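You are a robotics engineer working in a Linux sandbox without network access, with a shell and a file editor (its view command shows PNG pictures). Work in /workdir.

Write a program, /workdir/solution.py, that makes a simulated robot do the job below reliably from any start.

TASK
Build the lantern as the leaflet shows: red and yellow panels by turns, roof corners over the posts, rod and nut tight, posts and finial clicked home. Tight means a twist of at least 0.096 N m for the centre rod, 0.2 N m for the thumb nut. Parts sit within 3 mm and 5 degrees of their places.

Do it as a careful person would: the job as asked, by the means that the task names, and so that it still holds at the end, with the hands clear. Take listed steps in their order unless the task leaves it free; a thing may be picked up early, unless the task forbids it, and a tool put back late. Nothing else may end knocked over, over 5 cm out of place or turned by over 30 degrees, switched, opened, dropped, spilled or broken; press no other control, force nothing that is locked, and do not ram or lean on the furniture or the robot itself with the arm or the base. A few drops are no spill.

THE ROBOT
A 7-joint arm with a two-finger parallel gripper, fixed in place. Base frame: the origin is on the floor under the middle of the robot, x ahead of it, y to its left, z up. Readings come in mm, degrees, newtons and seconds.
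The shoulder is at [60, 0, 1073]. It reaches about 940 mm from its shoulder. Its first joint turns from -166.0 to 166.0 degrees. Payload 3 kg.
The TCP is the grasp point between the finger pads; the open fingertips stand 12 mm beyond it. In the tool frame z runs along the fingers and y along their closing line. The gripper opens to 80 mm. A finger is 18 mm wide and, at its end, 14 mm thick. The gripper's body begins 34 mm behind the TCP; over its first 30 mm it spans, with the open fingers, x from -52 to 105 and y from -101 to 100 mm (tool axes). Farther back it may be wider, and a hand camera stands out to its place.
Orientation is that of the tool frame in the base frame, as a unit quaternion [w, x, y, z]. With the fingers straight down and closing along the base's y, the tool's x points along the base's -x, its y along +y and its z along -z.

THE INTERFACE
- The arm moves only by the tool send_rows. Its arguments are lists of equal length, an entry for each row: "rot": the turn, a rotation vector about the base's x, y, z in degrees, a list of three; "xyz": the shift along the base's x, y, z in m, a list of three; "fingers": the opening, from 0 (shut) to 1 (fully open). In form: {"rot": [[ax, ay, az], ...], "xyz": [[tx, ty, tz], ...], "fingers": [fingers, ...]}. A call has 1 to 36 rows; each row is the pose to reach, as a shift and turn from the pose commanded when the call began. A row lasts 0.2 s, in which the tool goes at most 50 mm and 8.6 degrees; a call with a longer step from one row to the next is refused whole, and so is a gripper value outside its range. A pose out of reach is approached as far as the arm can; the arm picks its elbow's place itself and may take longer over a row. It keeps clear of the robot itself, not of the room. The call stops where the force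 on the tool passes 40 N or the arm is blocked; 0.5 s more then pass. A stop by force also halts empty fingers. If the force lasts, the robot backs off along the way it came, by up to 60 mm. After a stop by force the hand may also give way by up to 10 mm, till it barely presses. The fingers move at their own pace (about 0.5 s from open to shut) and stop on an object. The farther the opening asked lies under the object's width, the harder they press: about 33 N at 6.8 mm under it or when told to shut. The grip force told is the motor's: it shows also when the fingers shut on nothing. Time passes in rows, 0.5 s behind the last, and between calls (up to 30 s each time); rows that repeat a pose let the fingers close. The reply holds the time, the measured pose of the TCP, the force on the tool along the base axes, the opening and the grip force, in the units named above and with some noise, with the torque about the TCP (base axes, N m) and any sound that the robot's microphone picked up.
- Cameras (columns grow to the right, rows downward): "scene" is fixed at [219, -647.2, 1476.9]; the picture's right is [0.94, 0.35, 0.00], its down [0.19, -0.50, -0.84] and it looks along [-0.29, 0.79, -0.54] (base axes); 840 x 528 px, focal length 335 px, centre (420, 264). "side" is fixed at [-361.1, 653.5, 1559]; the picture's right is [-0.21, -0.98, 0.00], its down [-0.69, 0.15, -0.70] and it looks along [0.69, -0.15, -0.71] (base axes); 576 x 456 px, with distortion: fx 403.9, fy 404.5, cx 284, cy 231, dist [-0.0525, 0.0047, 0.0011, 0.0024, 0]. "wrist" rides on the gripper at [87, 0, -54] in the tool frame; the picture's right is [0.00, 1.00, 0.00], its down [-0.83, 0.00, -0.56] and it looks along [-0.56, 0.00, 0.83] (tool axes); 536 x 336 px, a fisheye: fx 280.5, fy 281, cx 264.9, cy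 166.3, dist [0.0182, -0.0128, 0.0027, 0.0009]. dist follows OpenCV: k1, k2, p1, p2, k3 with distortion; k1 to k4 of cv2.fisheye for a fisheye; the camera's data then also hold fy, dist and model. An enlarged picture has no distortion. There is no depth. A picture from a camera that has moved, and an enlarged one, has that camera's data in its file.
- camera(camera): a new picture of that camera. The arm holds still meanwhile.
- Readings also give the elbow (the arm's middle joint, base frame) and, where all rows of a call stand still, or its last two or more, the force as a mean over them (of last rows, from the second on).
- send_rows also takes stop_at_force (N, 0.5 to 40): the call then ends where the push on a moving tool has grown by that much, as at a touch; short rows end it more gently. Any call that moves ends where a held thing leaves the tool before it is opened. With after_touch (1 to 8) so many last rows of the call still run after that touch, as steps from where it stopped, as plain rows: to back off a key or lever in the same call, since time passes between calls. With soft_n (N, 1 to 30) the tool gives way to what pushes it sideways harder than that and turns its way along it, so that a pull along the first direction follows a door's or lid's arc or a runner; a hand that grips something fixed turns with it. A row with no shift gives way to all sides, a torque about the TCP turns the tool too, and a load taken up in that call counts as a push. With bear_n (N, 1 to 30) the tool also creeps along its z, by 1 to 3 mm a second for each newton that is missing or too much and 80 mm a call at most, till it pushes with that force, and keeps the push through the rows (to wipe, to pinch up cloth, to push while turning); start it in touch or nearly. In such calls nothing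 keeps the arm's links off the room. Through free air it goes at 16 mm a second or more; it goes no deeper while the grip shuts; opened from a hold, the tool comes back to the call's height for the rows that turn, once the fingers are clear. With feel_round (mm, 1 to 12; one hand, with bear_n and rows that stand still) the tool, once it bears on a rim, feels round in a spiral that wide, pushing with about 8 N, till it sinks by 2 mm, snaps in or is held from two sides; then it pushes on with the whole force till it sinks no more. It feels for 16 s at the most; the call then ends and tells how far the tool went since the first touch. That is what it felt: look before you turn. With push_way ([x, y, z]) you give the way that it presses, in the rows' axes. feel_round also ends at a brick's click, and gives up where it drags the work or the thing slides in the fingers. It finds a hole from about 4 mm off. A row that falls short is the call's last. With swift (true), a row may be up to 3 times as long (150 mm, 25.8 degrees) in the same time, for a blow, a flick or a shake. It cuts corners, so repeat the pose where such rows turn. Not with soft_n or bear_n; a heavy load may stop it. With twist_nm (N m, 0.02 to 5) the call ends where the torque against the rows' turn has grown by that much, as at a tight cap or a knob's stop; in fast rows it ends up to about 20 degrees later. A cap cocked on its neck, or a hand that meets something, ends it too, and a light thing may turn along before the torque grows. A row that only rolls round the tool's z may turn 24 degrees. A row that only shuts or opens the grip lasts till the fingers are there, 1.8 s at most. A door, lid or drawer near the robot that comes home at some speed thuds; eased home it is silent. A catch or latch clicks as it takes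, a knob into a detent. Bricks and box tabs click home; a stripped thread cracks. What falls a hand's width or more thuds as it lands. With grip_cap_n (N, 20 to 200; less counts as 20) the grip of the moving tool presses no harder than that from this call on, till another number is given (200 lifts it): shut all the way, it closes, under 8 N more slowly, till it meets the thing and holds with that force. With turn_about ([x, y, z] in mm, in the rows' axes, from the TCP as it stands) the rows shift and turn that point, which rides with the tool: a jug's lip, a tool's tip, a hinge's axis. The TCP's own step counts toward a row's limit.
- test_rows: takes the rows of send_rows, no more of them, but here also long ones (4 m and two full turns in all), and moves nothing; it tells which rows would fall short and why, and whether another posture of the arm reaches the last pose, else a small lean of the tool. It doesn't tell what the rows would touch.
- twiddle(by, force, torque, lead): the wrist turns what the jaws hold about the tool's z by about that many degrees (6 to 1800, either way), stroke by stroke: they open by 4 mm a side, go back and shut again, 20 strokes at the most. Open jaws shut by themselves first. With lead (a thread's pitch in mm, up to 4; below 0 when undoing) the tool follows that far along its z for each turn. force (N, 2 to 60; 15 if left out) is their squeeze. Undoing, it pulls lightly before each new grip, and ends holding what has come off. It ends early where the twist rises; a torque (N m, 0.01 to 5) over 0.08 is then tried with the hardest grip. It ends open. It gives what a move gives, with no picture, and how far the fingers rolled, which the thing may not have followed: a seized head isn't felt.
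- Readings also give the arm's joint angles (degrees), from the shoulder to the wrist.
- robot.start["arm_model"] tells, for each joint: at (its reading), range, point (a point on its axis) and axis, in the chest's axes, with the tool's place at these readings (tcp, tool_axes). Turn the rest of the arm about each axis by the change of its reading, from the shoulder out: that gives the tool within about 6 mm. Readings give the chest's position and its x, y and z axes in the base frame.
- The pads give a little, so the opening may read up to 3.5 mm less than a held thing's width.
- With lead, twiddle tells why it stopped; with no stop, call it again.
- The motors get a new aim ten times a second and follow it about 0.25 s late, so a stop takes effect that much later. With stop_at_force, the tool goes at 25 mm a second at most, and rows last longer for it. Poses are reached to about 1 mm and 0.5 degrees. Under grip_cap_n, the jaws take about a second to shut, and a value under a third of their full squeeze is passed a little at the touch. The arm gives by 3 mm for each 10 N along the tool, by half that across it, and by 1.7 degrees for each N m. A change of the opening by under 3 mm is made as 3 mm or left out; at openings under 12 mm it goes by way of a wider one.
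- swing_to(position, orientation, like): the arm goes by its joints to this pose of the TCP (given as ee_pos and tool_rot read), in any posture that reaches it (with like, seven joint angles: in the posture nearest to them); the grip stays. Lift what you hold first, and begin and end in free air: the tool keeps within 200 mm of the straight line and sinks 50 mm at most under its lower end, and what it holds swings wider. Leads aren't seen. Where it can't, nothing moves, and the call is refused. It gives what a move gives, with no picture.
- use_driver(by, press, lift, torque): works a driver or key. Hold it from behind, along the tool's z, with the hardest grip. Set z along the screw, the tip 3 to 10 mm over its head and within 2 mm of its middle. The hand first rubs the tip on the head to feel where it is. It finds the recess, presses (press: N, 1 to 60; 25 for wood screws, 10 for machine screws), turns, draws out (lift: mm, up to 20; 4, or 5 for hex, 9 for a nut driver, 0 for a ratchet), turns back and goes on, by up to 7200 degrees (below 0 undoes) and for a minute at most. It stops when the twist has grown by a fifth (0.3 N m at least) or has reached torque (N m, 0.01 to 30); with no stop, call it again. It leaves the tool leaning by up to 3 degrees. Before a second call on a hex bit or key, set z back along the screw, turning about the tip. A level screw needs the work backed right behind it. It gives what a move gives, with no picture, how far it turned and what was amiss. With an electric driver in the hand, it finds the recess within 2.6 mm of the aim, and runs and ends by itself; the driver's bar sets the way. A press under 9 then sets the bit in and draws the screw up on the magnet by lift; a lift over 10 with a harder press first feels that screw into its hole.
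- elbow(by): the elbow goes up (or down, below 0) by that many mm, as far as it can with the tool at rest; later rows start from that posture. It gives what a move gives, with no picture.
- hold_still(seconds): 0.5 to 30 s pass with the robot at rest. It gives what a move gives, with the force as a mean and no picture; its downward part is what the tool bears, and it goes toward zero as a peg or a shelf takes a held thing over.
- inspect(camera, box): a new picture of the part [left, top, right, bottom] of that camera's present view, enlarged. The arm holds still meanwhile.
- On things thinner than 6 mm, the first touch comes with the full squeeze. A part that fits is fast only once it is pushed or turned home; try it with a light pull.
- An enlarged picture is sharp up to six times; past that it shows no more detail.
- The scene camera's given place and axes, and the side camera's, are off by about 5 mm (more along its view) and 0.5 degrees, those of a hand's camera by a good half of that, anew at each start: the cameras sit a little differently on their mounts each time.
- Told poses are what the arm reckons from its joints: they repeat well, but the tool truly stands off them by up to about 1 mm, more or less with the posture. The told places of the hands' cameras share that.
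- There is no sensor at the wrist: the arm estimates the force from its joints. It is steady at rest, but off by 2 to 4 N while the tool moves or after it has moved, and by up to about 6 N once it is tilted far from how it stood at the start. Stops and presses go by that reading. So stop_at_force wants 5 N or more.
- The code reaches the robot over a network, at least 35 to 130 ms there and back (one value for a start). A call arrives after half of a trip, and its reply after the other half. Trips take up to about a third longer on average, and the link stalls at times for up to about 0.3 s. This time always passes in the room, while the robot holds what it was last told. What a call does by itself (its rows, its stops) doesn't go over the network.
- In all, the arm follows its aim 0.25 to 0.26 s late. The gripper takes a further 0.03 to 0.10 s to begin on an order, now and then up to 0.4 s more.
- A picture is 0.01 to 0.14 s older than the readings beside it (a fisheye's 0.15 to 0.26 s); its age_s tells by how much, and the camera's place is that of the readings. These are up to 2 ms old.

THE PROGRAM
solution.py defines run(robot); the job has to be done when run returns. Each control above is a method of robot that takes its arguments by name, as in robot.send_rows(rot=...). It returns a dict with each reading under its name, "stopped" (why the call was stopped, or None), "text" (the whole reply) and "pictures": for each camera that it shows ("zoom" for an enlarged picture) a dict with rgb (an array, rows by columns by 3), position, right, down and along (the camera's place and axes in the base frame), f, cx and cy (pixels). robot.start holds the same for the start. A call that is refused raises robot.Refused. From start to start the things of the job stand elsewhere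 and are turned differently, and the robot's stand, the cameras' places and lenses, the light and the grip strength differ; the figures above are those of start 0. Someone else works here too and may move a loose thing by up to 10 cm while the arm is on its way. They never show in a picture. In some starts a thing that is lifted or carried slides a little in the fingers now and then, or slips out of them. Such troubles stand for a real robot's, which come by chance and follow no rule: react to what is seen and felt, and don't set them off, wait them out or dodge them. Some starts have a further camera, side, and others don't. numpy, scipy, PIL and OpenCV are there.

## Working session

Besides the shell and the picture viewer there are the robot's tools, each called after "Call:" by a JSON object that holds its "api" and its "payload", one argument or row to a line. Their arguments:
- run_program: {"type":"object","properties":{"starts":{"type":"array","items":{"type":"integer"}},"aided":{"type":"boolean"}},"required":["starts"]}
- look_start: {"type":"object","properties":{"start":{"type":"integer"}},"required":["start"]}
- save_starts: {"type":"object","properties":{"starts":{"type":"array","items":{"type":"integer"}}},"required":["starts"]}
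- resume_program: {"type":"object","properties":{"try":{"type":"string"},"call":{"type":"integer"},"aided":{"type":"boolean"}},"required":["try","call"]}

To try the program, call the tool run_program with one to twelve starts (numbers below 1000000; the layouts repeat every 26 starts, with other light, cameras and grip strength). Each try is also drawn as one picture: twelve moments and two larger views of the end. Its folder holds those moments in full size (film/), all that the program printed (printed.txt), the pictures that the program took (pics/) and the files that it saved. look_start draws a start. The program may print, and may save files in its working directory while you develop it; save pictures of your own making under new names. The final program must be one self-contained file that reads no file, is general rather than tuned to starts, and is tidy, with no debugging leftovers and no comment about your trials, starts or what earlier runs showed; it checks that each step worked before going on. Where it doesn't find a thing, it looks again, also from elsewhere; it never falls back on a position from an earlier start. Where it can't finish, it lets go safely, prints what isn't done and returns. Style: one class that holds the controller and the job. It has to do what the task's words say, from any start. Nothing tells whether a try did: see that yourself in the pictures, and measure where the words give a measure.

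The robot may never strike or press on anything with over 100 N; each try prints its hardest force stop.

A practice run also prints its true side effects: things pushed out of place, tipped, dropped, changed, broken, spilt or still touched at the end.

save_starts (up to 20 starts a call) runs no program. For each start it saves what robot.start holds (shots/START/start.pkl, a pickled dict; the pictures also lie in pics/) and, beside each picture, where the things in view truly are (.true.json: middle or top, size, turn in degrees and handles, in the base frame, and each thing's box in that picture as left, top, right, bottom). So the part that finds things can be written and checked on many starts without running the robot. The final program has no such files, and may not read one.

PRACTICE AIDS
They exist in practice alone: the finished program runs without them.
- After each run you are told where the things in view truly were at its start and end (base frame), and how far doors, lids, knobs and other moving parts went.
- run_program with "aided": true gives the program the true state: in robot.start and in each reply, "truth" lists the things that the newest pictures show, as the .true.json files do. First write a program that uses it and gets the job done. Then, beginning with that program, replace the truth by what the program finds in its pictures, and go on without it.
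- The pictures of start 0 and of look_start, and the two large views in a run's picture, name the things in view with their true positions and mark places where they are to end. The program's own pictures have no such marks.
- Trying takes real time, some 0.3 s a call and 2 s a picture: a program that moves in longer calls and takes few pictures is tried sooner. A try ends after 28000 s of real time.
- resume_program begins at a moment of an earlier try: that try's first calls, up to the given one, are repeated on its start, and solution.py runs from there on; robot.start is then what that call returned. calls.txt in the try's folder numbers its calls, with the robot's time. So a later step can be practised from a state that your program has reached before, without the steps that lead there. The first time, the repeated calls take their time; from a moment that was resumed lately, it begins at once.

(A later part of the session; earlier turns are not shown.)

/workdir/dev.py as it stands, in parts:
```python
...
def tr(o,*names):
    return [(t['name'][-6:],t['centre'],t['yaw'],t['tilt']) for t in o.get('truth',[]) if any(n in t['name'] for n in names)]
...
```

Call:
{"api": "resume_program", "payload": {
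  "try": "007_start0",
  "call": 44,
  "aided": true
}}

```text
start 0: the program ran to its end; ended at 183 s after 60 calls; force stops 0; side effects: nl stem is still touched; picture: runs/010_start0/film.png
truly, at the start (base frame, mm): lantern base middle [444.0, 513.0, 763.0], turned -124.0 degrees; red panel middle [595.0, 412.0, 814.0], turned -133.0 degrees; yellow panel middle [704.0, 309.0, 814.0], turned -133.0 degrees; red panel middle [632.0, 378.0, 814.0], turned -133.0 degrees; yellow panel middle [741.0, 274.0, 814.0], turned -133.0 degrees; red panel middle [668.0, 343.0, 814.0], turned -133.0 degrees; yellow panel middle [777.0, 240.0, 814.0], turned -133.0 degrees; tube lamp middle [638.0, 130.0, 785.0], turned 79.0 degrees; spoked top frame middle [539.0, 258.0, 760.0], turned -43.0 degrees; lantern roof middle [198.0, 636.0, 772.0], turned -46.0 degrees; centre rod middle [137.0, 793.0, 848.0], turned 44.0 degrees; thumb nut middle [602.0, 85.0, 754.0], turned 56.0 degrees; roof finial middle [34.0, 696.0, 759.0], turned -135.0 degrees; corner post middle [191.0, 859.0, 820.0], turned 44.0 degrees; corner post middle [226.0, 823.0, 820.0], turned 44.0 degrees; corner post middle [260.0, 787.0, 820.0], turned 44.0 degrees
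truly, at the end (base frame, mm): lantern base middle [444.0, 513.0, 763.0], turned -124.0 degrees; red panel middle [595.0, 412.0, 814.0], turned -133.0 degrees; yellow panel middle [704.0, 309.0, 814.0], turned -133.0 degrees; red panel middle [632.0, 378.0, 814.0], turned -133.0 degrees; yellow panel middle [741.0, 274.0, 814.0], turned -133.0 degrees; red panel middle [668.0, 343.0, 814.0], turned -133.0 degrees; yellow panel middle [777.0, 240.0, 814.0], turned -133.0 degrees; tube lamp middle [638.0, 130.0, 785.0], turned 79.0 degrees; spoked top frame middle [539.0, 258.0, 760.0], turned -43.0 degrees; lantern roof middle [198.0, 636.0, 772.0], turned -46.0 degrees; centre rod middle [444.0, 513.0, 877.0], turned -130.0 degrees; thumb nut middle [602.0, 85.0, 754.0], turned 56.0 degrees; roof finial middle [31.0, 699.0, 759.0], turned 158.0 degrees; corner post middle [191.0, 859.0, 820.0], turned 44.0 degrees; corner post middle [226.0, 823.0, 820.0], turned 44.0 degrees; corner post middle [260.0, 787.0, 820.0], turned 44.0 degrees
('n base', [444.0, 513.0, 763.0], -124.0, 0), ('re rod', [444.0, 513.0, 880.0], -67.0, 0)]
[443.8, 513.1, 963.6] 960.8 [-2.09, -1.29, 6.36] [-0.24, 0.04, 0.19] -53.7 None [('n base', [444.0, 513.0, 763.0], -124.0, 0), ('re rod', [444.0, 513.0, 880.0], -123.0, 0)]
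[443.9, 513.1, 963.4] 960.6 [-3.85, -0.53, 5.26] [-0.23, -0.44, 0.18] -0.2 None [('n base', [444.0, 513.0, 763.0], -124.0, 0), ('re rod', [444.0, 513.0, 879.0], -179.0, 0)]
[443.8, 512.9, 963.2] 960.4 [-2.12, 1.17, 4.75] [-0.4, -0.24, 0.34] 53.0 None [('n base', [444.0, 513.0, 763.0], -124.0, 0), ('re rod', [444.0, 513.0, 879.0], 125.0, 0)]
[444.1, 512.6, 963.2] 960.2 [-2.35, -0.89, 6.65] [-0.23, -0.05, 0.27] 106.8 None [('n base', [444.0, 513.0, 763.0], -124.0, 0), ('re rod', [444.0, 513.0, 879.0], 69.0, 0)]
[443.9, 513.2, 962.8] 960.0 [-1.6, -0.41, 6.26] [-0.22, -0.16, 0.29] -107.5 None [('n base', [444.0, 513.0, 763.0], -124.0, 0), ('re rod', [444.0, 513.0, 879.0], 13.0, 0)]
[443.8, 513.0, 962.4] 959.8 [-4.31, -2.05, 6.27] [-0.11, -0.33, 0.26] -54.2 None [('n base', [444.0, 513.0, 763.0], -124.0, 0), ('re rod', [444.0, 513.0, 879.0], -43.0, 0)]
[443.9, 513.0, 962.2] 959.4 [-4.84, -1.03, 5.77] [-0.19, -0.3, 0.39] -0.4 None [('n base', [444.0, 513.0, 763.0], -124.0, 0), ('re rod', [444.0, 513.0, 878.0], -99.0, 0)]
[443.9, 513.0, 962.0] 959.2 [-3.55, -0.76, 5.08] [-0.26, -0.3, 0.35] 53.1 None [('n base', [444.0, 513.0, 763.0], -124.0, 0), ('re rod', [444.0, 513.0, 878.0], -155.0, 0)]
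[444.1, 513.1, 961.9] 959.0 [-4.45, -0.41, 4.8] [-0.33, -0.51, 0.32] 106.5 None [('n base', [444.0, 513.0, 763.0], -124.0, 0), ('re rod', [444.0, 513.0, 878.0], 149.0, 0)]
[443.8, 513.2, 961.6] 958.8 [-3.95, -1.92, 5.86] [-0.08, -0.41, 0.25] -107.1 None [('n base', [444.0, 513.0, 763.0], -124.0, 0), ('re rod', [444.0, 513.0, 878.0], 93.0, 0)]
[443.9, 513.3, 961.4] 958.6 [-4.74, -1.34, 7.44] [-0.12, -0.39, 0.16] -54.5 None [('n base', [444.0, 513.0, 763.0], -124.0, 0), ('re rod', [444.0, 513.0, 878.0], 38.0, 0)]
[443.8, 513.3, 961.2] 958.4 [-2.32, -1.64, 4.18] [0.01, -0.37, 0.12] -0.7 None [('n base', [444.0, 513.0, 763.0], -124.0, 0), ('re rod', [444.0, 513.0, 877.0], -18.0, 0)]
[444.1, 513.3, 961.0] 958.2 [-3.47, 0.73, 5.42] [-0.48, -0.27, 0.32] 52.9 None [('n base', [444.0, 513.0, 763.0], -124.0, 0), ('re rod', [444.0, 513.0, 877.0], -74.0, 0)]
[444.2, 513.0, 960.8] 958.0 [-2.76, -2.06, 5.46] [-0.08, -0.18, 0.09] 106.6 None [('n base', [444.0, 513.0, 763.0], -124.0, 0), ('re rod', [444.0, 513.0, 877.0], -130.0, 0)]
```

```bash
cd /workdir; head -12 runs/010_start0/printed.txt | cut -c1-330
```

```text
[443.4, 513.2, 970.8] 967.0 [-3.13, -0.14, 6.64] [-0.24, -0.38, 0.22] -159.7 None [('n base', [444.0, 513.0, 763.0], -124.0, 0), ('re rod', [444.0, 512.0, 886.0], -173.0, 0)]
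[443.6, 512.8, 966.2] 967.8 [-2.06, 1.97, -5.36] [-0.38, -0.43, 0.39] -107.0 None [('n base', [444.0, 513.0, 763.0], -124.0, 0), ('re rod', [444.0, 513.0, 882.0], 131.0, 0)]
[443.8, 513.1, 966.0] 963.2 [-3.52, 1.02, 6.34] [-0.52, -0.38, 0.34] -53.5 None [('n base', [444.0, 513.0, 763.0], -124.0, 0), ('re rod', [444.0, 513.0, 882.0], 75.0, 0)]
[443.8, 513.1, 965.8] 963.0 [-3.11, -3.52, 5.2] [-0.11, -0.23, 0.26] -0.6 None [('n base', [444.0, 513.0, 763.0], -124.0, 0), ('re rod', [444.0, 513.0, 881.0], 19.0, 0)]
[444.1, 513.1, 965.6] 962.8 [-4.28, -1.49, 4.33] [-0.39, -0.22, 0.41] 53.2 None [('n base', [444.0, 513.0, 763.0], -124.0, 0), ('re rod', [444.0, 513.0, 881.0], -37.0, 0)]
[444.0, 513.1, 965.3] 962.6 [-3.28, -1.01, 5.28] [-0.4, -0.47, 0.29] 107.1 None [('n base', [444.0, 513.0, 763.0], -124.0, 0), ('re rod', [444.0, 513.0, 881.0], -93.0, 0)]
[443.5, 513.0, 964.8] 962.1 [-2.87, -1.6, 6.95] [-0.08, -0.08, 0.32] -107.4 None [('n base', [444.0, 513.0, 763.0], -124.0, 0), ('re rod', [444.0, 513.0, 881.0], -149.0, 0)]
[443.8, 513.2, 964.6] 961.8 [-3.93, 0.97, 5.07] [-0.43, -0.28, 0.34] -53.8 None [('n base', [444.0, 513.0, 763.0], -124.0, 0), ('re rod', [444.0, 513.0, 881.0], 155.0, 0)]
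[443.8, 513.1, 964.4] 961.6 [-0.74, 1.23, 4.56] [-0.25, -0.16, 0.35] -0.2 None [('n base', [444.0, 513.0, 763.0], -124.0, 0), ('re rod', [444.0, 513.0, 880.0], 100.0, 0)]
[444.0, 512.7, 964.2] 961.4 [-0.86, -0.99, 5.39] [0.07, -0.37, 0.0] 53.4 None [('n base', [444.0, 513.0, 763.0], -124.0, 0), ('re rod', [444.0, 513.0, 880.0], 44.0, 0)]
[443.9, 512.2, 963.9] 961.2 [-2.95, -1.41, 5.76] [-0.01, -0.49, 0.19] 106.6 None [('n base', [444.0, 513.0, 763.0], -124.0, 0), ('re rod', [444.0, 513.0, 880.0], -12.0, 0)]
[443.5, 513.1, 963.8] 961.0 [-4.21, -2.56, 5.36] [-0.23, -0.39, 0.33] -107.2 None [('n base', [444.0, 513.0, 763.0], -124.0, 0), ('re rod', [444.0, 513.0, 880.0], -67.0, 0)]
```

```bash
cd /workdir; cat > solution.py <<'EOF'
import sys; sys.path.insert(0,'/workdir')
from dev import *
def run(robot):
    robot.camera(camera='side')
    def tw(**k):
        o=robot.twiddle(lead=1.25,**k); print(k,o['ee_pos'],o['torque'][2],o['joint angles'][6],o['text'].split('\n')[-3:],end=' ')
        o=robot.camera(camera='side'); print([t[1:3] for t in tr(o,'rod','base')])
    tw(by=600,torque=0.04,force=33)
    tw(by=300,torque=0.04,force=33)
    for t in (0.04,0.06,0.08,0.1,0.12,0.12,0.15,0.15,0.2,0.3):
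        tw(by=120,torque=t,force=40)
EOF
```

```text
(no output)
```

Call:
{"api": "resume_program", "payload": {
  "try": "010_start0",
  "call": 60,
  "aided": true
}}

```text
start 0: the program ran to its end; ended at 277 s after 25 calls; force stops 0; side effects: none; picture: runs/011_start0/film.png
truly, at the start (base frame, mm): lantern base middle [444.0, 513.0, 763.0], turned -124.0 degrees; red panel middle [595.0, 412.0, 814.0], turned -133.0 degrees; yellow panel middle [704.0, 309.0, 814.0], turned -133.0 degrees; red panel middle [632.0, 378.0, 814.0], turned -133.0 degrees; yellow panel middle [741.0, 274.0, 814.0], turned -133.0 degrees; red panel middle [668.0, 343.0, 814.0], turned -133.0 degrees; yellow panel middle [777.0, 240.0, 814.0], turned -133.0 degrees; tube lamp middle [638.0, 130.0, 785.0], turned 79.0 degrees; spoked top frame middle [539.0, 258.0, 760.0], turned -43.0 degrees; lantern roof middle [198.0, 636.0, 772.0], turned -46.0 degrees; centre rod middle [137.0, 793.0, 848.0], turned 44.0 degrees; thumb nut middle [602.0, 85.0, 754.0], turned 56.0 degrees; roof finial middle [34.0, 696.0, 759.0], turned -135.0 degrees; corner post middle [191.0, 859.0, 820.0], turned 44.0 degrees; corner post middle [226.0, 823.0, 820.0], turned 44.0 degrees; corner post middle [260.0, 787.0, 820.0], turned 44.0 degrees
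truly, at the end (base frame, mm): lantern base middle [444.0, 513.0, 763.0], turned -124.0 degrees; red panel middle [595.0, 412.0, 814.0], turned -133.0 degrees; yellow panel middle [704.0, 309.0, 814.0], turned -133.0 degrees; red panel middle [632.0, 378.0, 814.0], turned -133.0 degrees; yellow panel middle [741.0, 274.0, 814.0], turned -133.0 degrees; red panel middle [668.0, 343.0, 814.0], turned -133.0 degrees; yellow panel middle [777.0, 240.0, 814.0], turned -133.0 degrees; tube lamp middle [638.0, 130.0, 785.0], turned 79.0 degrees; spoked top frame middle [539.0, 258.0, 760.0], turned -43.0 degrees; lantern roof middle [198.0, 636.0, 772.0], turned -46.0 degrees; centre rod middle [444.0, 513.0, 876.0], turned -93.0 degrees; thumb nut middle [602.0, 85.0, 754.0], turned 56.0 degrees; roof finial middle [31.0, 699.0, 759.0], turned 158.0 degrees; corner post middle [191.0, 859.0, 820.0], turned 44.0 degrees; corner post middle [226.0, 823.0, 820.0], turned 44.0 degrees; corner post middle [260.0, 787.0, 820.0], turned 44.0 degrees
 763.0], -124.0), ([444.0, 513.0, 880.0], -72.0)]
{'by': 120, 'torque': 0.04, 'force': 40} [443.3, 512.5, 963.6] 0.11 14.5 ['fingers rolled: 23.0', 'strokes: 2', 'stopped: the twist at the wrist rose to the torque asked for'] [([444.0, 513.0, 763.0], -124.0), ([444.0, 513.0, 880.0], -95.0)]
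{'by': 120, 'torque': 0.06, 'force': 40} [443.3, 512.3, 963.3] 0.19 15.1 ['chest axes: [[1.0, 0.0, 0.0], [0.0, 1.0, 0.0], [0.0, 0.0, 1.0]]', 'fingers rolled: 120.0', 'strokes: 3'] [([444.0, 513.0, 763.0], -124.0), ([444.0, 513.0, 879.0], 146.0)]
{'by': 120, 'torque': 0.08, 'force': 40} [443.8, 513.0, 962.8] 0.23 15.1 ['chest axes: [[1.0, 0.0, 0.0], [0.0, 1.0, 0.0], [0.0, 0.0, 1.0]]', 'fingers rolled: 120.0', 'strokes: 3'] [([444.0, 513.0, 763.0], -124.0), ([444.0, 513.0, 879.0], 27.0)]
{'by': 120, 'torque': 0.1, 'force': 40} [443.6, 512.8, 962.3] 0.22 15.4 ['chest axes: [[1.0, 0.0, 0.0], [0.0, 1.0, 0.0], [0.0, 0.0, 1.0]]', 'fingers rolled: 120.0', 'strokes: 3'] [([444.0, 513.0, 763.0], -124.0), ([444.0, 513.0, 878.0], -93.0)]
{'by': 120, 'torque': 0.12, 'force': 40} [443.8, 512.8, 962.2] 0.29 15.7 ['chest axes: [[1.0, 0.0, 0.0], [0.0, 1.0, 0.0], [0.0, 0.0, 1.0]]', 'fingers rolled: 120.0', 'strokes: 3'] [([444.0, 513.0, 763.0], -124.0), ([444.0, 513.0, 878.0], 147.0)]
{'by': 120, 'torque': 0.12, 'force': 40} [443.6, 512.5, 961.8] 0.35 15.8 ['chest axes: [[1.0, 0.0, 0.0], [0.0, 1.0, 0.0], [0.0, 0.0, 1.0]]', 'fingers rolled: 120.0', 'strokes: 3'] [([444.0, 513.0, 763.0], -124.0), ([444.0, 513.0, 878.0], 27.0)]
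{'by': 120, 'torque': 0.15, 'force': 40} [444.0, 513.0, 961.4] 0.16 16.1 ['chest axes: [[1.0, 0.0, 0.0], [0.0, 1.0, 0.0], [0.0, 0.0, 1.0]]', 'fingers rolled: 120.0', 'strokes: 3'] [([444.0, 513.0, 763.0], -124.0), ([444.0, 513.0, 877.0], -93.0)]
{'by': 120, 'torque': 0.15, 'force': 40} [443.9, 512.6, 961.1] 0.28 16.1 ['chest axes: [[1.0, 0.0, 0.0], [0.0, 1.0, 0.0], [0.0, 0.0, 1.0]]', 'fingers rolled: 120.0', 'strokes: 3'] [([444.0, 513.0, 763.0], -124.0), ([444.0, 513.0, 877.0], 147.0)]
{'by': 120, 'torque': 0.2, 'force': 40} [443.8, 512.7, 960.9] 0.35 16.6 ['chest axes: [[1.0, 0.0, 0.0], [0.0, 1.0, 0.0], [0.0, 0.0, 1.0]]', 'fingers rolled: 120.0', 'strokes: 3'] [([444.0, 513.0, 763.0], -124.0), ([444.0, 513.0, 876.0], 27.0)]
{'by': 120, 'torque': 0.3, 'force': 40} [443.8, 512.9, 960.5] 0.38 17.0 ['chest axes: [[1.0, 0.0, 0.0], [0.0, 1.0, 0.0], [0.0, 0.0, 1.0]]', 'fingers rolled: 120.0', 'strokes: 3'] [([444.0, 513.0, 763.0], -124.0), ([444.0, 513.0, 876.0], -93.0)]
```

```bash
cd /workdir; head -3 runs/011_start0/printed.txt | cut -c1-330
```

```text
{'by': 600, 'torque': 0.04, 'force': 33} [444.0, 512.0, 964.1] 0.25 -41.1 ['fingers rolled: 306.0', 'strokes: 5', 'stopped: the twist at the wrist rose to the torque asked for'] [([444.0, 513.0, 763.0], -124.0), ([444.0, 513.0, 880.0], -37.0)]
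{'by': 300, 'torque': 0.04, 'force': 33} [443.5, 512.1, 964.1] 0.28 -6.8 ['fingers rolled: 37.0', 'strokes: 2', 'stopped: the twist at the wrist rose to the torque asked for'] [([444.0, 513.0, 763.0], -124.0), ([444.0, 513.0, 880.0], -72.0)]
{'by': 120, 'torque': 0.04, 'force': 40} [443.3, 512.5, 963.6] 0.11 14.5 ['fingers rolled: 23.0', 'strokes: 2', 'stopped: the twist at the wrist rose to the torque asked for'] [([444.0, 513.0, 763.0], -124.0), ([444.0, 513.0, 880.0], -95.0)]
```

```bash
cd /workdir; cat > solution.py <<'EOF'
import sys; sys.path.insert(0,'/workdir')
from dev import *
def run(robot):
    o=robot.camera(camera='side'); print(robot.start['ee_pos'],robot.start['gripper_width'],robot.start['joint angles'],tr(o,'rod'))
    def tw(**k):
        o=robot.twiddle(lead=1.25,**k); print(list(k.values()),o['ee_pos'],o['torque'][2],o['joint angles'][6],o['fingers rolled'],o['strokes'],o['stopped'],end=' ')
        o=robot.camera(camera='side'); print([t[1:3] for t in tr(o,'rod','base')])
        return o
    tw(by=1800,torque=0.07,force=33)
    for t in (0.07,0.07,0.08,0.1,0.12,0.12,0.15,0.15,0.2,0.3):
        tw(by=120,torque=t,force=40)
EOF
```

```text
(no output)
```

Call:
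{"api": "resume_program", "payload": {
  "try": "010_start0",
  "call": 60,
  "aided": true
}}

```text
start 0: the program ran to its end; ended at 289 s after 23 calls; force stops 0; side effects: none; picture: runs/012_start0/film.png
truly, at the start (base frame, mm): lantern base middle [444.0, 513.0, 763.0], turned -124.0 degrees; red panel middle [595.0, 412.0, 814.0], turned -133.0 degrees; yellow panel middle [704.0, 309.0, 814.0], turned -133.0 degrees; red panel middle [632.0, 378.0, 814.0], turned -133.0 degrees; yellow panel middle [741.0, 274.0, 814.0], turned -133.0 degrees; red panel middle [668.0, 343.0, 814.0], turned -133.0 degrees; yellow panel middle [777.0, 240.0, 814.0], turned -133.0 degrees; tube lamp middle [638.0, 130.0, 785.0], turned 79.0 degrees; spoked top frame middle [539.0, 258.0, 760.0], turned -43.0 degrees; lantern roof middle [198.0, 636.0, 772.0], turned -46.0 degrees; centre rod middle [137.0, 793.0, 848.0], turned 44.0 degrees; thumb nut middle [602.0, 85.0, 754.0], turned 56.0 degrees; roof finial middle [34.0, 696.0, 759.0], turned -135.0 degrees; corner post middle [191.0, 859.0, 820.0], turned 44.0 degrees; corner post middle [226.0, 823.0, 820.0], turned 44.0 degrees; corner post middle [260.0, 787.0, 820.0], turned 44.0 degrees
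truly, at the end (base frame, mm): lantern base middle [445.0, 514.0, 763.0], turned -125.0 degrees; red panel middle [595.0, 412.0, 814.0], turned -133.0 degrees; yellow panel middle [704.0, 309.0, 814.0], turned -133.0 degrees; red panel middle [632.0, 378.0, 814.0], turned -133.0 degrees; yellow panel middle [741.0, 274.0, 814.0], turned -133.0 degrees; red panel middle [668.0, 343.0, 814.0], turned -133.0 degrees; yellow panel middle [777.0, 240.0, 814.0], turned -133.0 degrees; tube lamp middle [638.0, 130.0, 785.0], turned 79.0 degrees; spoked top frame middle [539.0, 258.0, 760.0], turned -43.0 degrees; lantern roof middle [198.0, 636.0, 772.0], turned -46.0 degrees; centre rod middle [445.0, 514.0, 874.0], turned -180.0 degrees; thumb nut middle [602.0, 85.0, 754.0], turned 56.0 degrees; roof finial middle [31.0, 699.0, 759.0], turned 158.0 degrees; corner post middle [191.0, 859.0, 820.0], turned 44.0 degrees; corner post middle [226.0, 823.0, 820.0], turned 44.0 degrees; corner post middle [260.0, 787.0, 820.0], turned 44.0 degrees
[443.6, 512.3, 965.1] 7.4 [22.3, 26.1, 34.6, 104.1, -17.7, 55.3, -160.8] [('re rod', [444.0, 513.0, 881.0], -93.0, 0)]
[1800, 0.07, 33] [444.1, 512.6, 962.0] 0.15 108.3 820.0 9 None [([444.0, 513.0, 763.0], -124.0), ([444.0, 513.0, 878.0], 171.0)]
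[120, 0.07, 40] [444.0, 512.6, 961.6] 0.43 51.1 120.0 3 None [([444.0, 513.0, 763.0], -124.0), ([444.0, 513.0, 878.0], 50.0)]
[120, 0.07, 40] [443.8, 512.9, 960.9] 0.2 51.4 120.0 2 None [([444.0, 513.0, 763.0], -124.0), ([444.0, 513.0, 877.0], -69.0)]
[120, 0.08, 40] [443.7, 512.9, 960.3] 0.28 51.7 120.0 2 None [([444.0, 513.0, 763.0], -124.0), ([444.0, 513.0, 877.0], 171.0)]
[120, 0.1, 40] [443.4, 512.8, 959.9] 0.24 52.0 120.0 2 None [([444.0, 513.0, 763.0], -124.0), ([444.0, 513.0, 876.0], 51.0)]
[120, 0.12, 40] [443.8, 512.7, 959.3] 0.39 51.9 120.0 2 None [([444.0, 513.0, 763.0], -124.0), ([444.0, 513.0, 876.0], -69.0)]
[120, 0.12, 40] [443.2, 512.7, 958.7] 0.18 52.0 120.0 2 None [([444.0, 513.0, 763.0], -124.0), ([444.0, 513.0, 876.0], 171.0)]
[120, 0.15, 40] [444.0, 512.5, 958.3] 0.32 51.8 120.0 2 None [([444.0, 513.0, 763.0], -124.0), ([444.0, 513.0, 875.0], 51.0)]
[120, 0.15, 40] [443.4, 512.4, 957.8] 0.29 52.2 120.0 2 None [([444.0, 513.0, 763.0], -124.0), ([444.0, 513.0, 875.0], -69.0)]
[120, 0.2, 40] [444.6, 512.1, 957.4] 0.1 51.7 120.0 2 None [([444.0, 513.0, 763.0], -124.0), ([444.0, 513.0, 874.0], -170.0)]
[120, 0.3, 40] [445.6, 512.6, 958.1] 0.27 51.7 120.0 2 None [([445.0, 514.0, 763.0], -125.0), ([445.0, 514.0, 874.0], -180.0)]
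```

```bash
cd /workdir; head -3 runs/012_start0/printed.txt | cut -c1-330
```

```text
[443.6, 512.3, 965.1] 7.4 [22.3, 26.1, 34.6, 104.1, -17.7, 55.3, -160.8] [('re rod', [444.0, 513.0, 881.0], -93.0, 0)]
[1800, 0.07, 33] [444.1, 512.6, 962.0] 0.15 108.3 820.0 9 None [([444.0, 513.0, 763.0], -124.0), ([444.0, 513.0, 878.0], 171.0)]
[120, 0.07, 40] [444.0, 512.6, 961.6] 0.43 51.1 120.0 3 None [([444.0, 513.0, 763.0], -124.0), ([444.0, 513.0, 878.0], 50.0)]
```

```bash
cd /workdir; tail -8 runs/012_start0/calls.txt; cat > solution.py <<'EOF'
import sys; sys.path.insert(0,'/workdir')
from dev import *
def run(robot):
    o=robot.camera(camera='side')
    def rows(a,n,g=0,**k):
        o=robot.send_rows(rot=[[0,0,-a*(i+1)/n] for i in range(n)]+[[0,0,-a]]*2,xyz=[[0,0,0]]*(n+2),fingers=[g]*(n+2),**k)
        print(a,o['ee_pos'],o['torque'],o['joint angles'][6],o['grip_force'],o['stopped'],[t[2] for t in tr(o,'rod','base')],[k for k in o if 'sound' in k])
    rows(-100,13,0.2)
    rows(0,4)
    for i in range(3): rows(20,4)
    for i in range(24): rows(4,2)
    rows(0,3,0.2)
EOF
```

```text
76 244.8 s twiddle
77 244.8 s camera
78 258.6 s twiddle
79 258.6 s camera
80 273.5 s twiddle
81 273.5 s camera
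82 288.5 s twiddle
83 288.5 s camera
```

Call:
{"api": "resume_program", "payload": {
  "try": "012_start0",
  "call": 79,
  "aided": true
}}

```text
start 0: the program ran to its end; ended at 306 s after 31 calls; force stops 0; side effects: none; picture: runs/013_start0/film.png
truly, at the start (base frame, mm): lantern base middle [444.0, 513.0, 763.0], turned -124.0 degrees; red panel middle [595.0, 412.0, 814.0], turned -133.0 degrees; yellow panel middle [704.0, 309.0, 814.0], turned -133.0 degrees; red panel middle [632.0, 378.0, 814.0], turned -133.0 degrees; yellow panel middle [741.0, 274.0, 814.0], turned -133.0 degrees; red panel middle [668.0, 343.0, 814.0], turned -133.0 degrees; yellow panel middle [777.0, 240.0, 814.0], turned -133.0 degrees; tube lamp middle [638.0, 130.0, 785.0], turned 79.0 degrees; spoked top frame middle [539.0, 258.0, 760.0], turned -43.0 degrees; lantern roof middle [198.0, 636.0, 772.0], turned -46.0 degrees; centre rod middle [137.0, 793.0, 848.0], turned 44.0 degrees; thumb nut middle [602.0, 85.0, 754.0], turned 56.0 degrees; roof finial middle [34.0, 696.0, 759.0], turned -135.0 degrees; corner post middle [191.0, 859.0, 820.0], turned 44.0 degrees; corner post middle [226.0, 823.0, 820.0], turned 44.0 degrees; corner post middle [260.0, 787.0, 820.0], turned 44.0 degrees
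truly, at the end (base frame, mm): lantern base middle [444.0, 512.0, 763.0], turned -149.0 degrees; red panel middle [595.0, 412.0, 814.0], turned -133.0 degrees; yellow panel middle [704.0, 309.0, 814.0], turned -133.0 degrees; red panel middle [632.0, 378.0, 814.0], turned -133.0 degrees; yellow panel middle [741.0, 274.0, 814.0], turned -133.0 degrees; red panel middle [668.0, 343.0, 814.0], turned -133.0 degrees; yellow panel middle [777.0, 240.0, 814.0], turned -133.0 degrees; tube lamp middle [638.0, 130.0, 785.0], turned 79.0 degrees; spoked top frame middle [539.0, 258.0, 760.0], turned -43.0 degrees; lantern roof middle [198.0, 636.0, 772.0], turned -46.0 degrees; centre rod middle [444.0, 512.0, 874.0], turned 160.0 degrees; thumb nut middle [602.0, 85.0, 754.0], turned 56.0 degrees; roof finial middle [31.0, 699.0, 759.0], turned 158.0 degrees; corner post middle [191.0, 859.0, 820.0], turned 44.0 degrees; corner post middle [226.0, 823.0, 820.0], turned 44.0 degrees; corner post middle [260.0, 787.0, 820.0], turned 44.0 degrees
-100 [442.9, 512.6, 957.4] [-0.12, -0.36, 0.36] -44.3 0.1 None [-124.0, -69.0] []
0 [443.4, 512.7, 957.4] [-0.15, -0.29, 0.22] -44.1 33.3 None [-124.0, -69.0] []
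20 [443.6, 513.0, 957.2] [-0.04, -0.55, 0.23] -25.0 33.2 None [-124.0, -89.0] []
20 [443.7, 512.9, 957.2] [-0.02, -0.58, 0.3] -6.2 33.1 None [-124.0, -109.0] []
20 [443.6, 512.8, 957.1] [-0.25, -0.36, 0.46] 13.3 33.1 None [-124.0, -129.0] []
4 [443.6, 512.8, 957.1] [-0.19, -0.24, 0.38] 17.0 32.9 None [-124.0, -133.0] []
4 [443.8, 512.8, 957.1] [-0.41, -0.64, 0.11] 20.9 33.1 None [-124.0, -137.0] []
4 [443.5, 513.2, 957.2] [-0.1, -0.41, 0.28] 25.3 33.1 None [-124.0, -141.0] []
4 [443.6, 513.3, 957.1] [-0.3, -0.37, 0.22] 28.9 33.2 None [-124.0, -145.0] []
4 [443.7, 513.4, 957.1] [-0.03, -0.23, 0.23] 32.7 33.5 None [-124.0, -148.0] []
4 [443.1, 513.7, 957.1] [-0.18, -0.38, 0.27] 36.9 33.4 None [-123.0, -152.0] []
4 [444.0, 512.9, 957.6] [0.02, -0.37, 0.25] 40.5 33.8 None [-124.0, -156.0] []
4 [443.9, 512.9, 957.5] [-0.13, -0.39, 0.34] 44.9 33.0 None [-124.0, -160.0] []
4 [444.0, 512.9, 957.4] [-0.4, -0.45, 0.42] 48.7 33.0 None [-125.0, -163.0] []
4 [444.1, 512.7, 957.3] [-0.3, -0.59, 0.26] 52.3 33.3 None [-125.0, -163.0] []
4 [443.6, 513.1, 957.3] [-0.38, -0.34, 0.36] 56.1 33.2 None [-124.0, -163.0] []
4 [443.8, 513.1, 957.4] [-0.54, -0.15, 0.37] 59.8 33.4 None [-124.0, -167.0] []
4 [444.2, 512.5, 957.4] [-0.25, -0.43, 0.42] 64.0 32.6 None [-126.0, -171.0] []
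4 [443.8, 512.1, 957.1] [-0.61, -0.21, 0.33] 67.6 32.8 None [-127.0, -173.0] []
4 [443.5, 512.5, 957.1] [-0.67, -0.11, 0.39] 71.5 32.4 None [-130.0, -177.0] []
4 [443.8, 512.6, 957.2] [-0.35, -0.15, 0.28] 75.8 33.5 None [-132.0, 180.0] []
4 [442.9, 513.2, 957.4] [-0.37, -0.23, 0.45] 79.6 33.1 None [-134.0, 176.0] []
4 [443.0, 513.1, 957.4] [-0.13, -0.32, 0.19] 83.5 33.1 None [-137.0, 173.0] []
4 [443.5, 512.4, 957.4] [-0.3, -0.12, 0.55] 87.4 33.4 None [-139.0, 169.0] []
4 [443.7, 513.0, 957.2] [-0.2, -0.01, 0.51] 91.1 32.8 None [-143.0, 166.0] []
4 [443.7, 512.9, 957.3] [-0.18, -0.52, 0.32] 94.9 33.0 None [-145.0, 164.0] []
4 [443.4, 512.7, 957.3] [-0.03, -0.38, 0.22] 98.7 33.0 None [-147.0, 162.0] []
4 [443.3, 512.5, 957.3] [-0.09, -0.41, 0.42] 102.7 32.5 None [-149.0, 160.0] []
4 [443.2, 512.5, 957.3] [-0.35, -0.26, 0.39] 106.8 32.7 None [-149.0, 160.0] []
0 [443.4, 513.0, 957.6] [0.01, -0.45, 0.24] 106.7 0.1 None [-149.0, 160.0] []
```

```bash
cd /workdir; cat runs/013_start0/printed.txt | head -12 | cut -c1-330
```

```text
-100 [442.9, 512.6, 957.4] [-0.12, -0.36, 0.36] -44.3 0.1 None [-124.0, -69.0] []
0 [443.4, 512.7, 957.4] [-0.15, -0.29, 0.22] -44.1 33.3 None [-124.0, -69.0] []
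20 [443.6, 513.0, 957.2] [-0.04, -0.55, 0.23] -25.0 33.2 None [-124.0, -89.0] []
20 [443.7, 512.9, 957.2] [-0.02, -0.58, 0.3] -6.2 33.1 None [-124.0, -109.0] []
20 [443.6, 512.8, 957.1] [-0.25, -0.36, 0.46] 13.3 33.1 None [-124.0, -129.0] []
4 [443.6, 512.8, 957.1] [-0.19, -0.24, 0.38] 17.0 32.9 None [-124.0, -133.0] []
4 [443.8, 512.8, 957.1] [-0.41, -0.64, 0.11] 20.9 33.1 None [-124.0, -137.0] []
4 [443.5, 513.2, 957.2] [-0.1, -0.41, 0.28] 25.3 33.1 None [-124.0, -141.0] []
4 [443.6, 513.3, 957.1] [-0.3, -0.37, 0.22] 28.9 33.2 None [-124.0, -145.0] []
4 [443.7, 513.4, 957.1] [-0.03, -0.23, 0.23] 32.7 33.5 None [-124.0, -148.0] []
4 [443.1, 513.7, 957.1] [-0.18, -0.38, 0.27] 36.9 33.4 None [-123.0, -152.0] []
4 [444.0, 512.9, 957.6] [0.02, -0.37, 0.25] 40.5 33.8 None [-124.0, -156.0] []
```

```bash
cd /workdir; cat > solution.py <<'EOF'
import sys; sys.path.insert(0,'/workdir')
from dev import *
def run(robot):
    o=robot.camera(camera='side')
    def rel(o):
        b,r=[t[2] for t in tr(o,'rod','base')]; return b,r-b
    def tw(**k):
        o=robot.twiddle(lead=1.25,**k); print(list(k.values()),o['ee_pos'],o['joint angles'][6],o['fingers rolled'],o['strokes'],o['stopped'],rel(o))
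        return o
    def rows(a,n,g=0,dz=0,**k):
        o=robot.send_rows(rot=[[0,0,-a*(i+1)/n] for i in range(n)]+[[0,0,-a]]*2,xyz=[[0,0,dz/1000*min(1,(i+1)/n)] for i in range(n+2)],fingers=[g]*(n+2),**k)
        print(a,dz,o['ee_pos'],o['mean force'][2],o['torque'][2],o['joint angles'][6],o['grip_force'],o['stopped'],rel(o),[l for l in o['text'].split('\n') if 'sound' in l or 'hear' in l])
    tw(by=120,torque=0.07,force=33)
    for t in (0.07,0.09,0.09,0.11,0.11,0.13,0.13,0.15,0.15,0.17):
        tw(by=30,torque=t,force=33)
    rows(-60,8,0.2); rows(0,4); rows(0,2,dz=-4)
    for i in range(4): rows(15,3)
    rows(0,2,dz=4); rows(0,3,0.2); rows(0,2,0.2,dz=8)
    rows(0,7,grip_cap_n=20)
    for i in range(7): rows(0,2,dz=-2)
    rows(0,3,0.2,grip_cap_n=200)
EOF
```

```text
(no output)
```

Call:
{"api": "resume_program", "payload": {
  "try": "012_start0",
  "call": 79,
  "aided": true
}}

```text
start 0: the program ran to its end; ended at 409 s after 31 calls; force stops 0; side effects: none; picture: runs/014_start0/film.png
truly, at the start (base frame, mm): lantern base middle [444.0, 513.0, 763.0], turned -124.0 degrees; red panel middle [595.0, 412.0, 814.0], turned -133.0 degrees; yellow panel middle [704.0, 309.0, 814.0], turned -133.0 degrees; red panel middle [632.0, 378.0, 814.0], turned -133.0 degrees; yellow panel middle [741.0, 274.0, 814.0], turned -133.0 degrees; red panel middle [668.0, 343.0, 814.0], turned -133.0 degrees; yellow panel middle [777.0, 240.0, 814.0], turned -133.0 degrees; tube lamp middle [638.0, 130.0, 785.0], turned 79.0 degrees; spoked top frame middle [539.0, 258.0, 760.0], turned -43.0 degrees; lantern roof middle [198.0, 636.0, 772.0], turned -46.0 degrees; centre rod middle [137.0, 793.0, 848.0], turned 44.0 degrees; thumb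 nut middle [602.0, 85.0, 754.0], turned 56.0 degrees; roof finial middle [34.0, 696.0, 759.0], turned -135.0 degrees; corner post middle [191.0, 859.0, 820.0], turned 44.0 degrees; corner post middle [226.0, 823.0, 820.0], turned 44.0 degrees; corner post middle [260.0, 787.0, 820.0], turned 44.0 degrees
truly, at the end (base frame, mm): lantern base middle [445.0, 516.0, 763.0], turned -126.0 degrees; red panel middle [595.0, 412.0, 814.0], turned -133.0 degrees; yellow panel middle [704.0, 309.0, 814.0], turned -133.0 degrees; red panel middle [632.0, 378.0, 814.0], turned -133.0 degrees; yellow panel middle [741.0, 274.0, 814.0], turned -133.0 degrees; red panel middle [668.0, 343.0, 814.0], turned -133.0 degrees; yellow panel middle [777.0, 240.0, 814.0], turned -133.0 degrees; tube lamp middle [638.0, 130.0, 785.0], turned 79.0 degrees; spoked top frame middle [539.0, 258.0, 760.0], turned -43.0 degrees; lantern roof middle [198.0, 636.0, 772.0], turned -46.0 degrees; centre rod middle [445.0, 516.0, 874.0], turned 177.0 degrees; thumb nut middle [602.0, 85.0, 754.0], turned 56.0 degrees; roof finial middle [31.0, 699.0, 759.0], turned 158.0 degrees; corner post middle [191.0, 859.0, 820.0], turned 44.0 degrees; corner post middle [226.0, 823.0, 820.0], turned 44.0 degrees; corner post middle [260.0, 787.0, 820.0], turned 44.0 degrees
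se to the torque asked for (-124.0, -44.0)
[30, 0.07, 33] [443.6, 512.6, 957.3] 6.0 1.0 2 the twist at the wrist rose to the torque asked for (-124.0, -47.0)
[30, 0.09, 33] [443.7, 512.6, 957.3] 8.4 2.0 2 the twist at the wrist rose to the torque asked for (-124.0, -50.0)
[30, 0.09, 33] [443.7, 512.7, 957.3] 10.4 2.0 2 the twist at the wrist rose to the torque asked for (-124.0, -52.0)
[30, 0.11, 33] [443.8, 512.8, 957.3] 12.7 2.0 2 the twist at the wrist rose to the torque asked for (-124.0, -54.0)
[30, 0.11, 33] [443.8, 513.3, 957.3] 15.1 1.0 2 the twist at the wrist rose to the torque asked for (-124.0, 303.0)
[30, 0.13, 33] [444.2, 513.4, 957.3] 17.1 2.0 2 the twist at the wrist rose to the torque asked for (-124.0, 303.0)
[30, 0.13, 33] [444.4, 513.6, 957.5] 19.0 1.0 2 the twist at the wrist rose to the torque asked for (-124.0, 303.0)
[30, 0.15, 33] [444.9, 513.8, 957.5] 24.0 2.0 2 the twist at the wrist rose to the torque asked for (-124.0, 303.0)
[30, 0.15, 33] [445.3, 513.5, 957.6] 28.1 2.0 2 the twist at the wrist rose to the torque asked for (-124.0, 303.0)
[30, 0.17, 33] [445.4, 513.4, 957.6] 56.4 30.0 1 None (-124.0, 302.0)
-60 0 [445.1, 513.6, 957.4] -0.33 0.27 -2.4 0.2 None (-124.0, 302.0) []
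0 0 [444.5, 514.2, 957.3] 0.15 0.3 -2.1 32.5 None (-124.0, 302.0) []
0 -4 [444.5, 514.1, 957.2] 7.02 0.29 -2.1 33.0 None (-124.0, 302.0) []
15 0 [444.3, 513.7, 957.3] 8.37 0.13 12.5 33.1 None (-124.0, 302.0) []
15 0 [443.6, 514.0, 957.3] 6.59 0.35 26.7 33.2 None (-125.0, 303.0) []
15 0 [443.2, 514.8, 957.4] 6.28 0.16 42.1 32.9 None (-125.0, 302.0) []
15 0 [443.0, 514.9, 957.8] 6.13 0.23 56.5 32.9 None (-126.0, 303.0) []
0 4 [443.3, 514.7, 958.1] 0.59 0.36 56.4 33.3 None (-126.0, 303.0) []
0 0 [443.5, 514.4, 958.0] -0.06 0.34 56.3 0.0 None (-126.0, 303.0) []
0 8 [445.3, 513.9, 965.1] -0.12 0.29 56.2 0.0 None (-126.0, 303.0) []
0 0 [444.9, 514.9, 965.6] 0.55 0.03 56.3 27.6 None (-126.0, 303.0) []
0 -2 [444.9, 515.5, 965.3] 3.12 0.04 56.3 27.7 None (-126.0, 303.0) []
0 -2 [444.9, 515.6, 965.2] 5.87 0.21 56.3 27.5 None (-126.0, 303.0) []
0 -2 [444.9, 515.6, 965.2] 9.18 0.22 56.3 27.6 None (-126.0, 303.0) []
0 -2 [445.0, 515.6, 965.2] 12.6 0.21 56.3 27.6 None (-126.0, 303.0) []
0 -2 [445.0, 515.6, 965.2] 16.14 0.21 56.3 27.4 None (-126.0, 303.0) []
0 -2 [445.1, 515.7, 965.1] 19.53 0.21 56.3 27.8 None (-126.0, 303.0) []
0 -2 [445.3, 515.8, 965.1] 23.02 0.2 56.4 28.0 None (-126.0, 303.0) []
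0 0 [446.1, 516.0, 965.1] -1.83 0.27 56.0 0.0 None (-126.0, 303.0) []
```

```bash
cd /workdir; cat runs/014_start0/printed.txt | head -6 | cut -c1-330
```

```text
[120, 0.07, 33] [443.5, 512.5, 957.2] 5.3 76.0 3 the twist at the wrist rose to the torque asked for (-124.0, -44.0)
[30, 0.07, 33] [443.6, 512.6, 957.3] 6.0 1.0 2 the twist at the wrist rose to the torque asked for (-124.0, -47.0)
[30, 0.09, 33] [443.7, 512.6, 957.3] 8.4 2.0 2 the twist at the wrist rose to the torque asked for (-124.0, -50.0)
[30, 0.09, 33] [443.7, 512.7, 957.3] 10.4 2.0 2 the twist at the wrist rose to the torque asked for (-124.0, -52.0)
[30, 0.11, 33] [443.8, 512.8, 957.3] 12.7 2.0 2 the twist at the wrist rose to the torque asked for (-124.0, -54.0)
[30, 0.11, 33] [443.8, 513.3, 957.3] 15.1 1.0 2 the twist at the wrist rose to the torque asked for (-124.0, 303.0)
```

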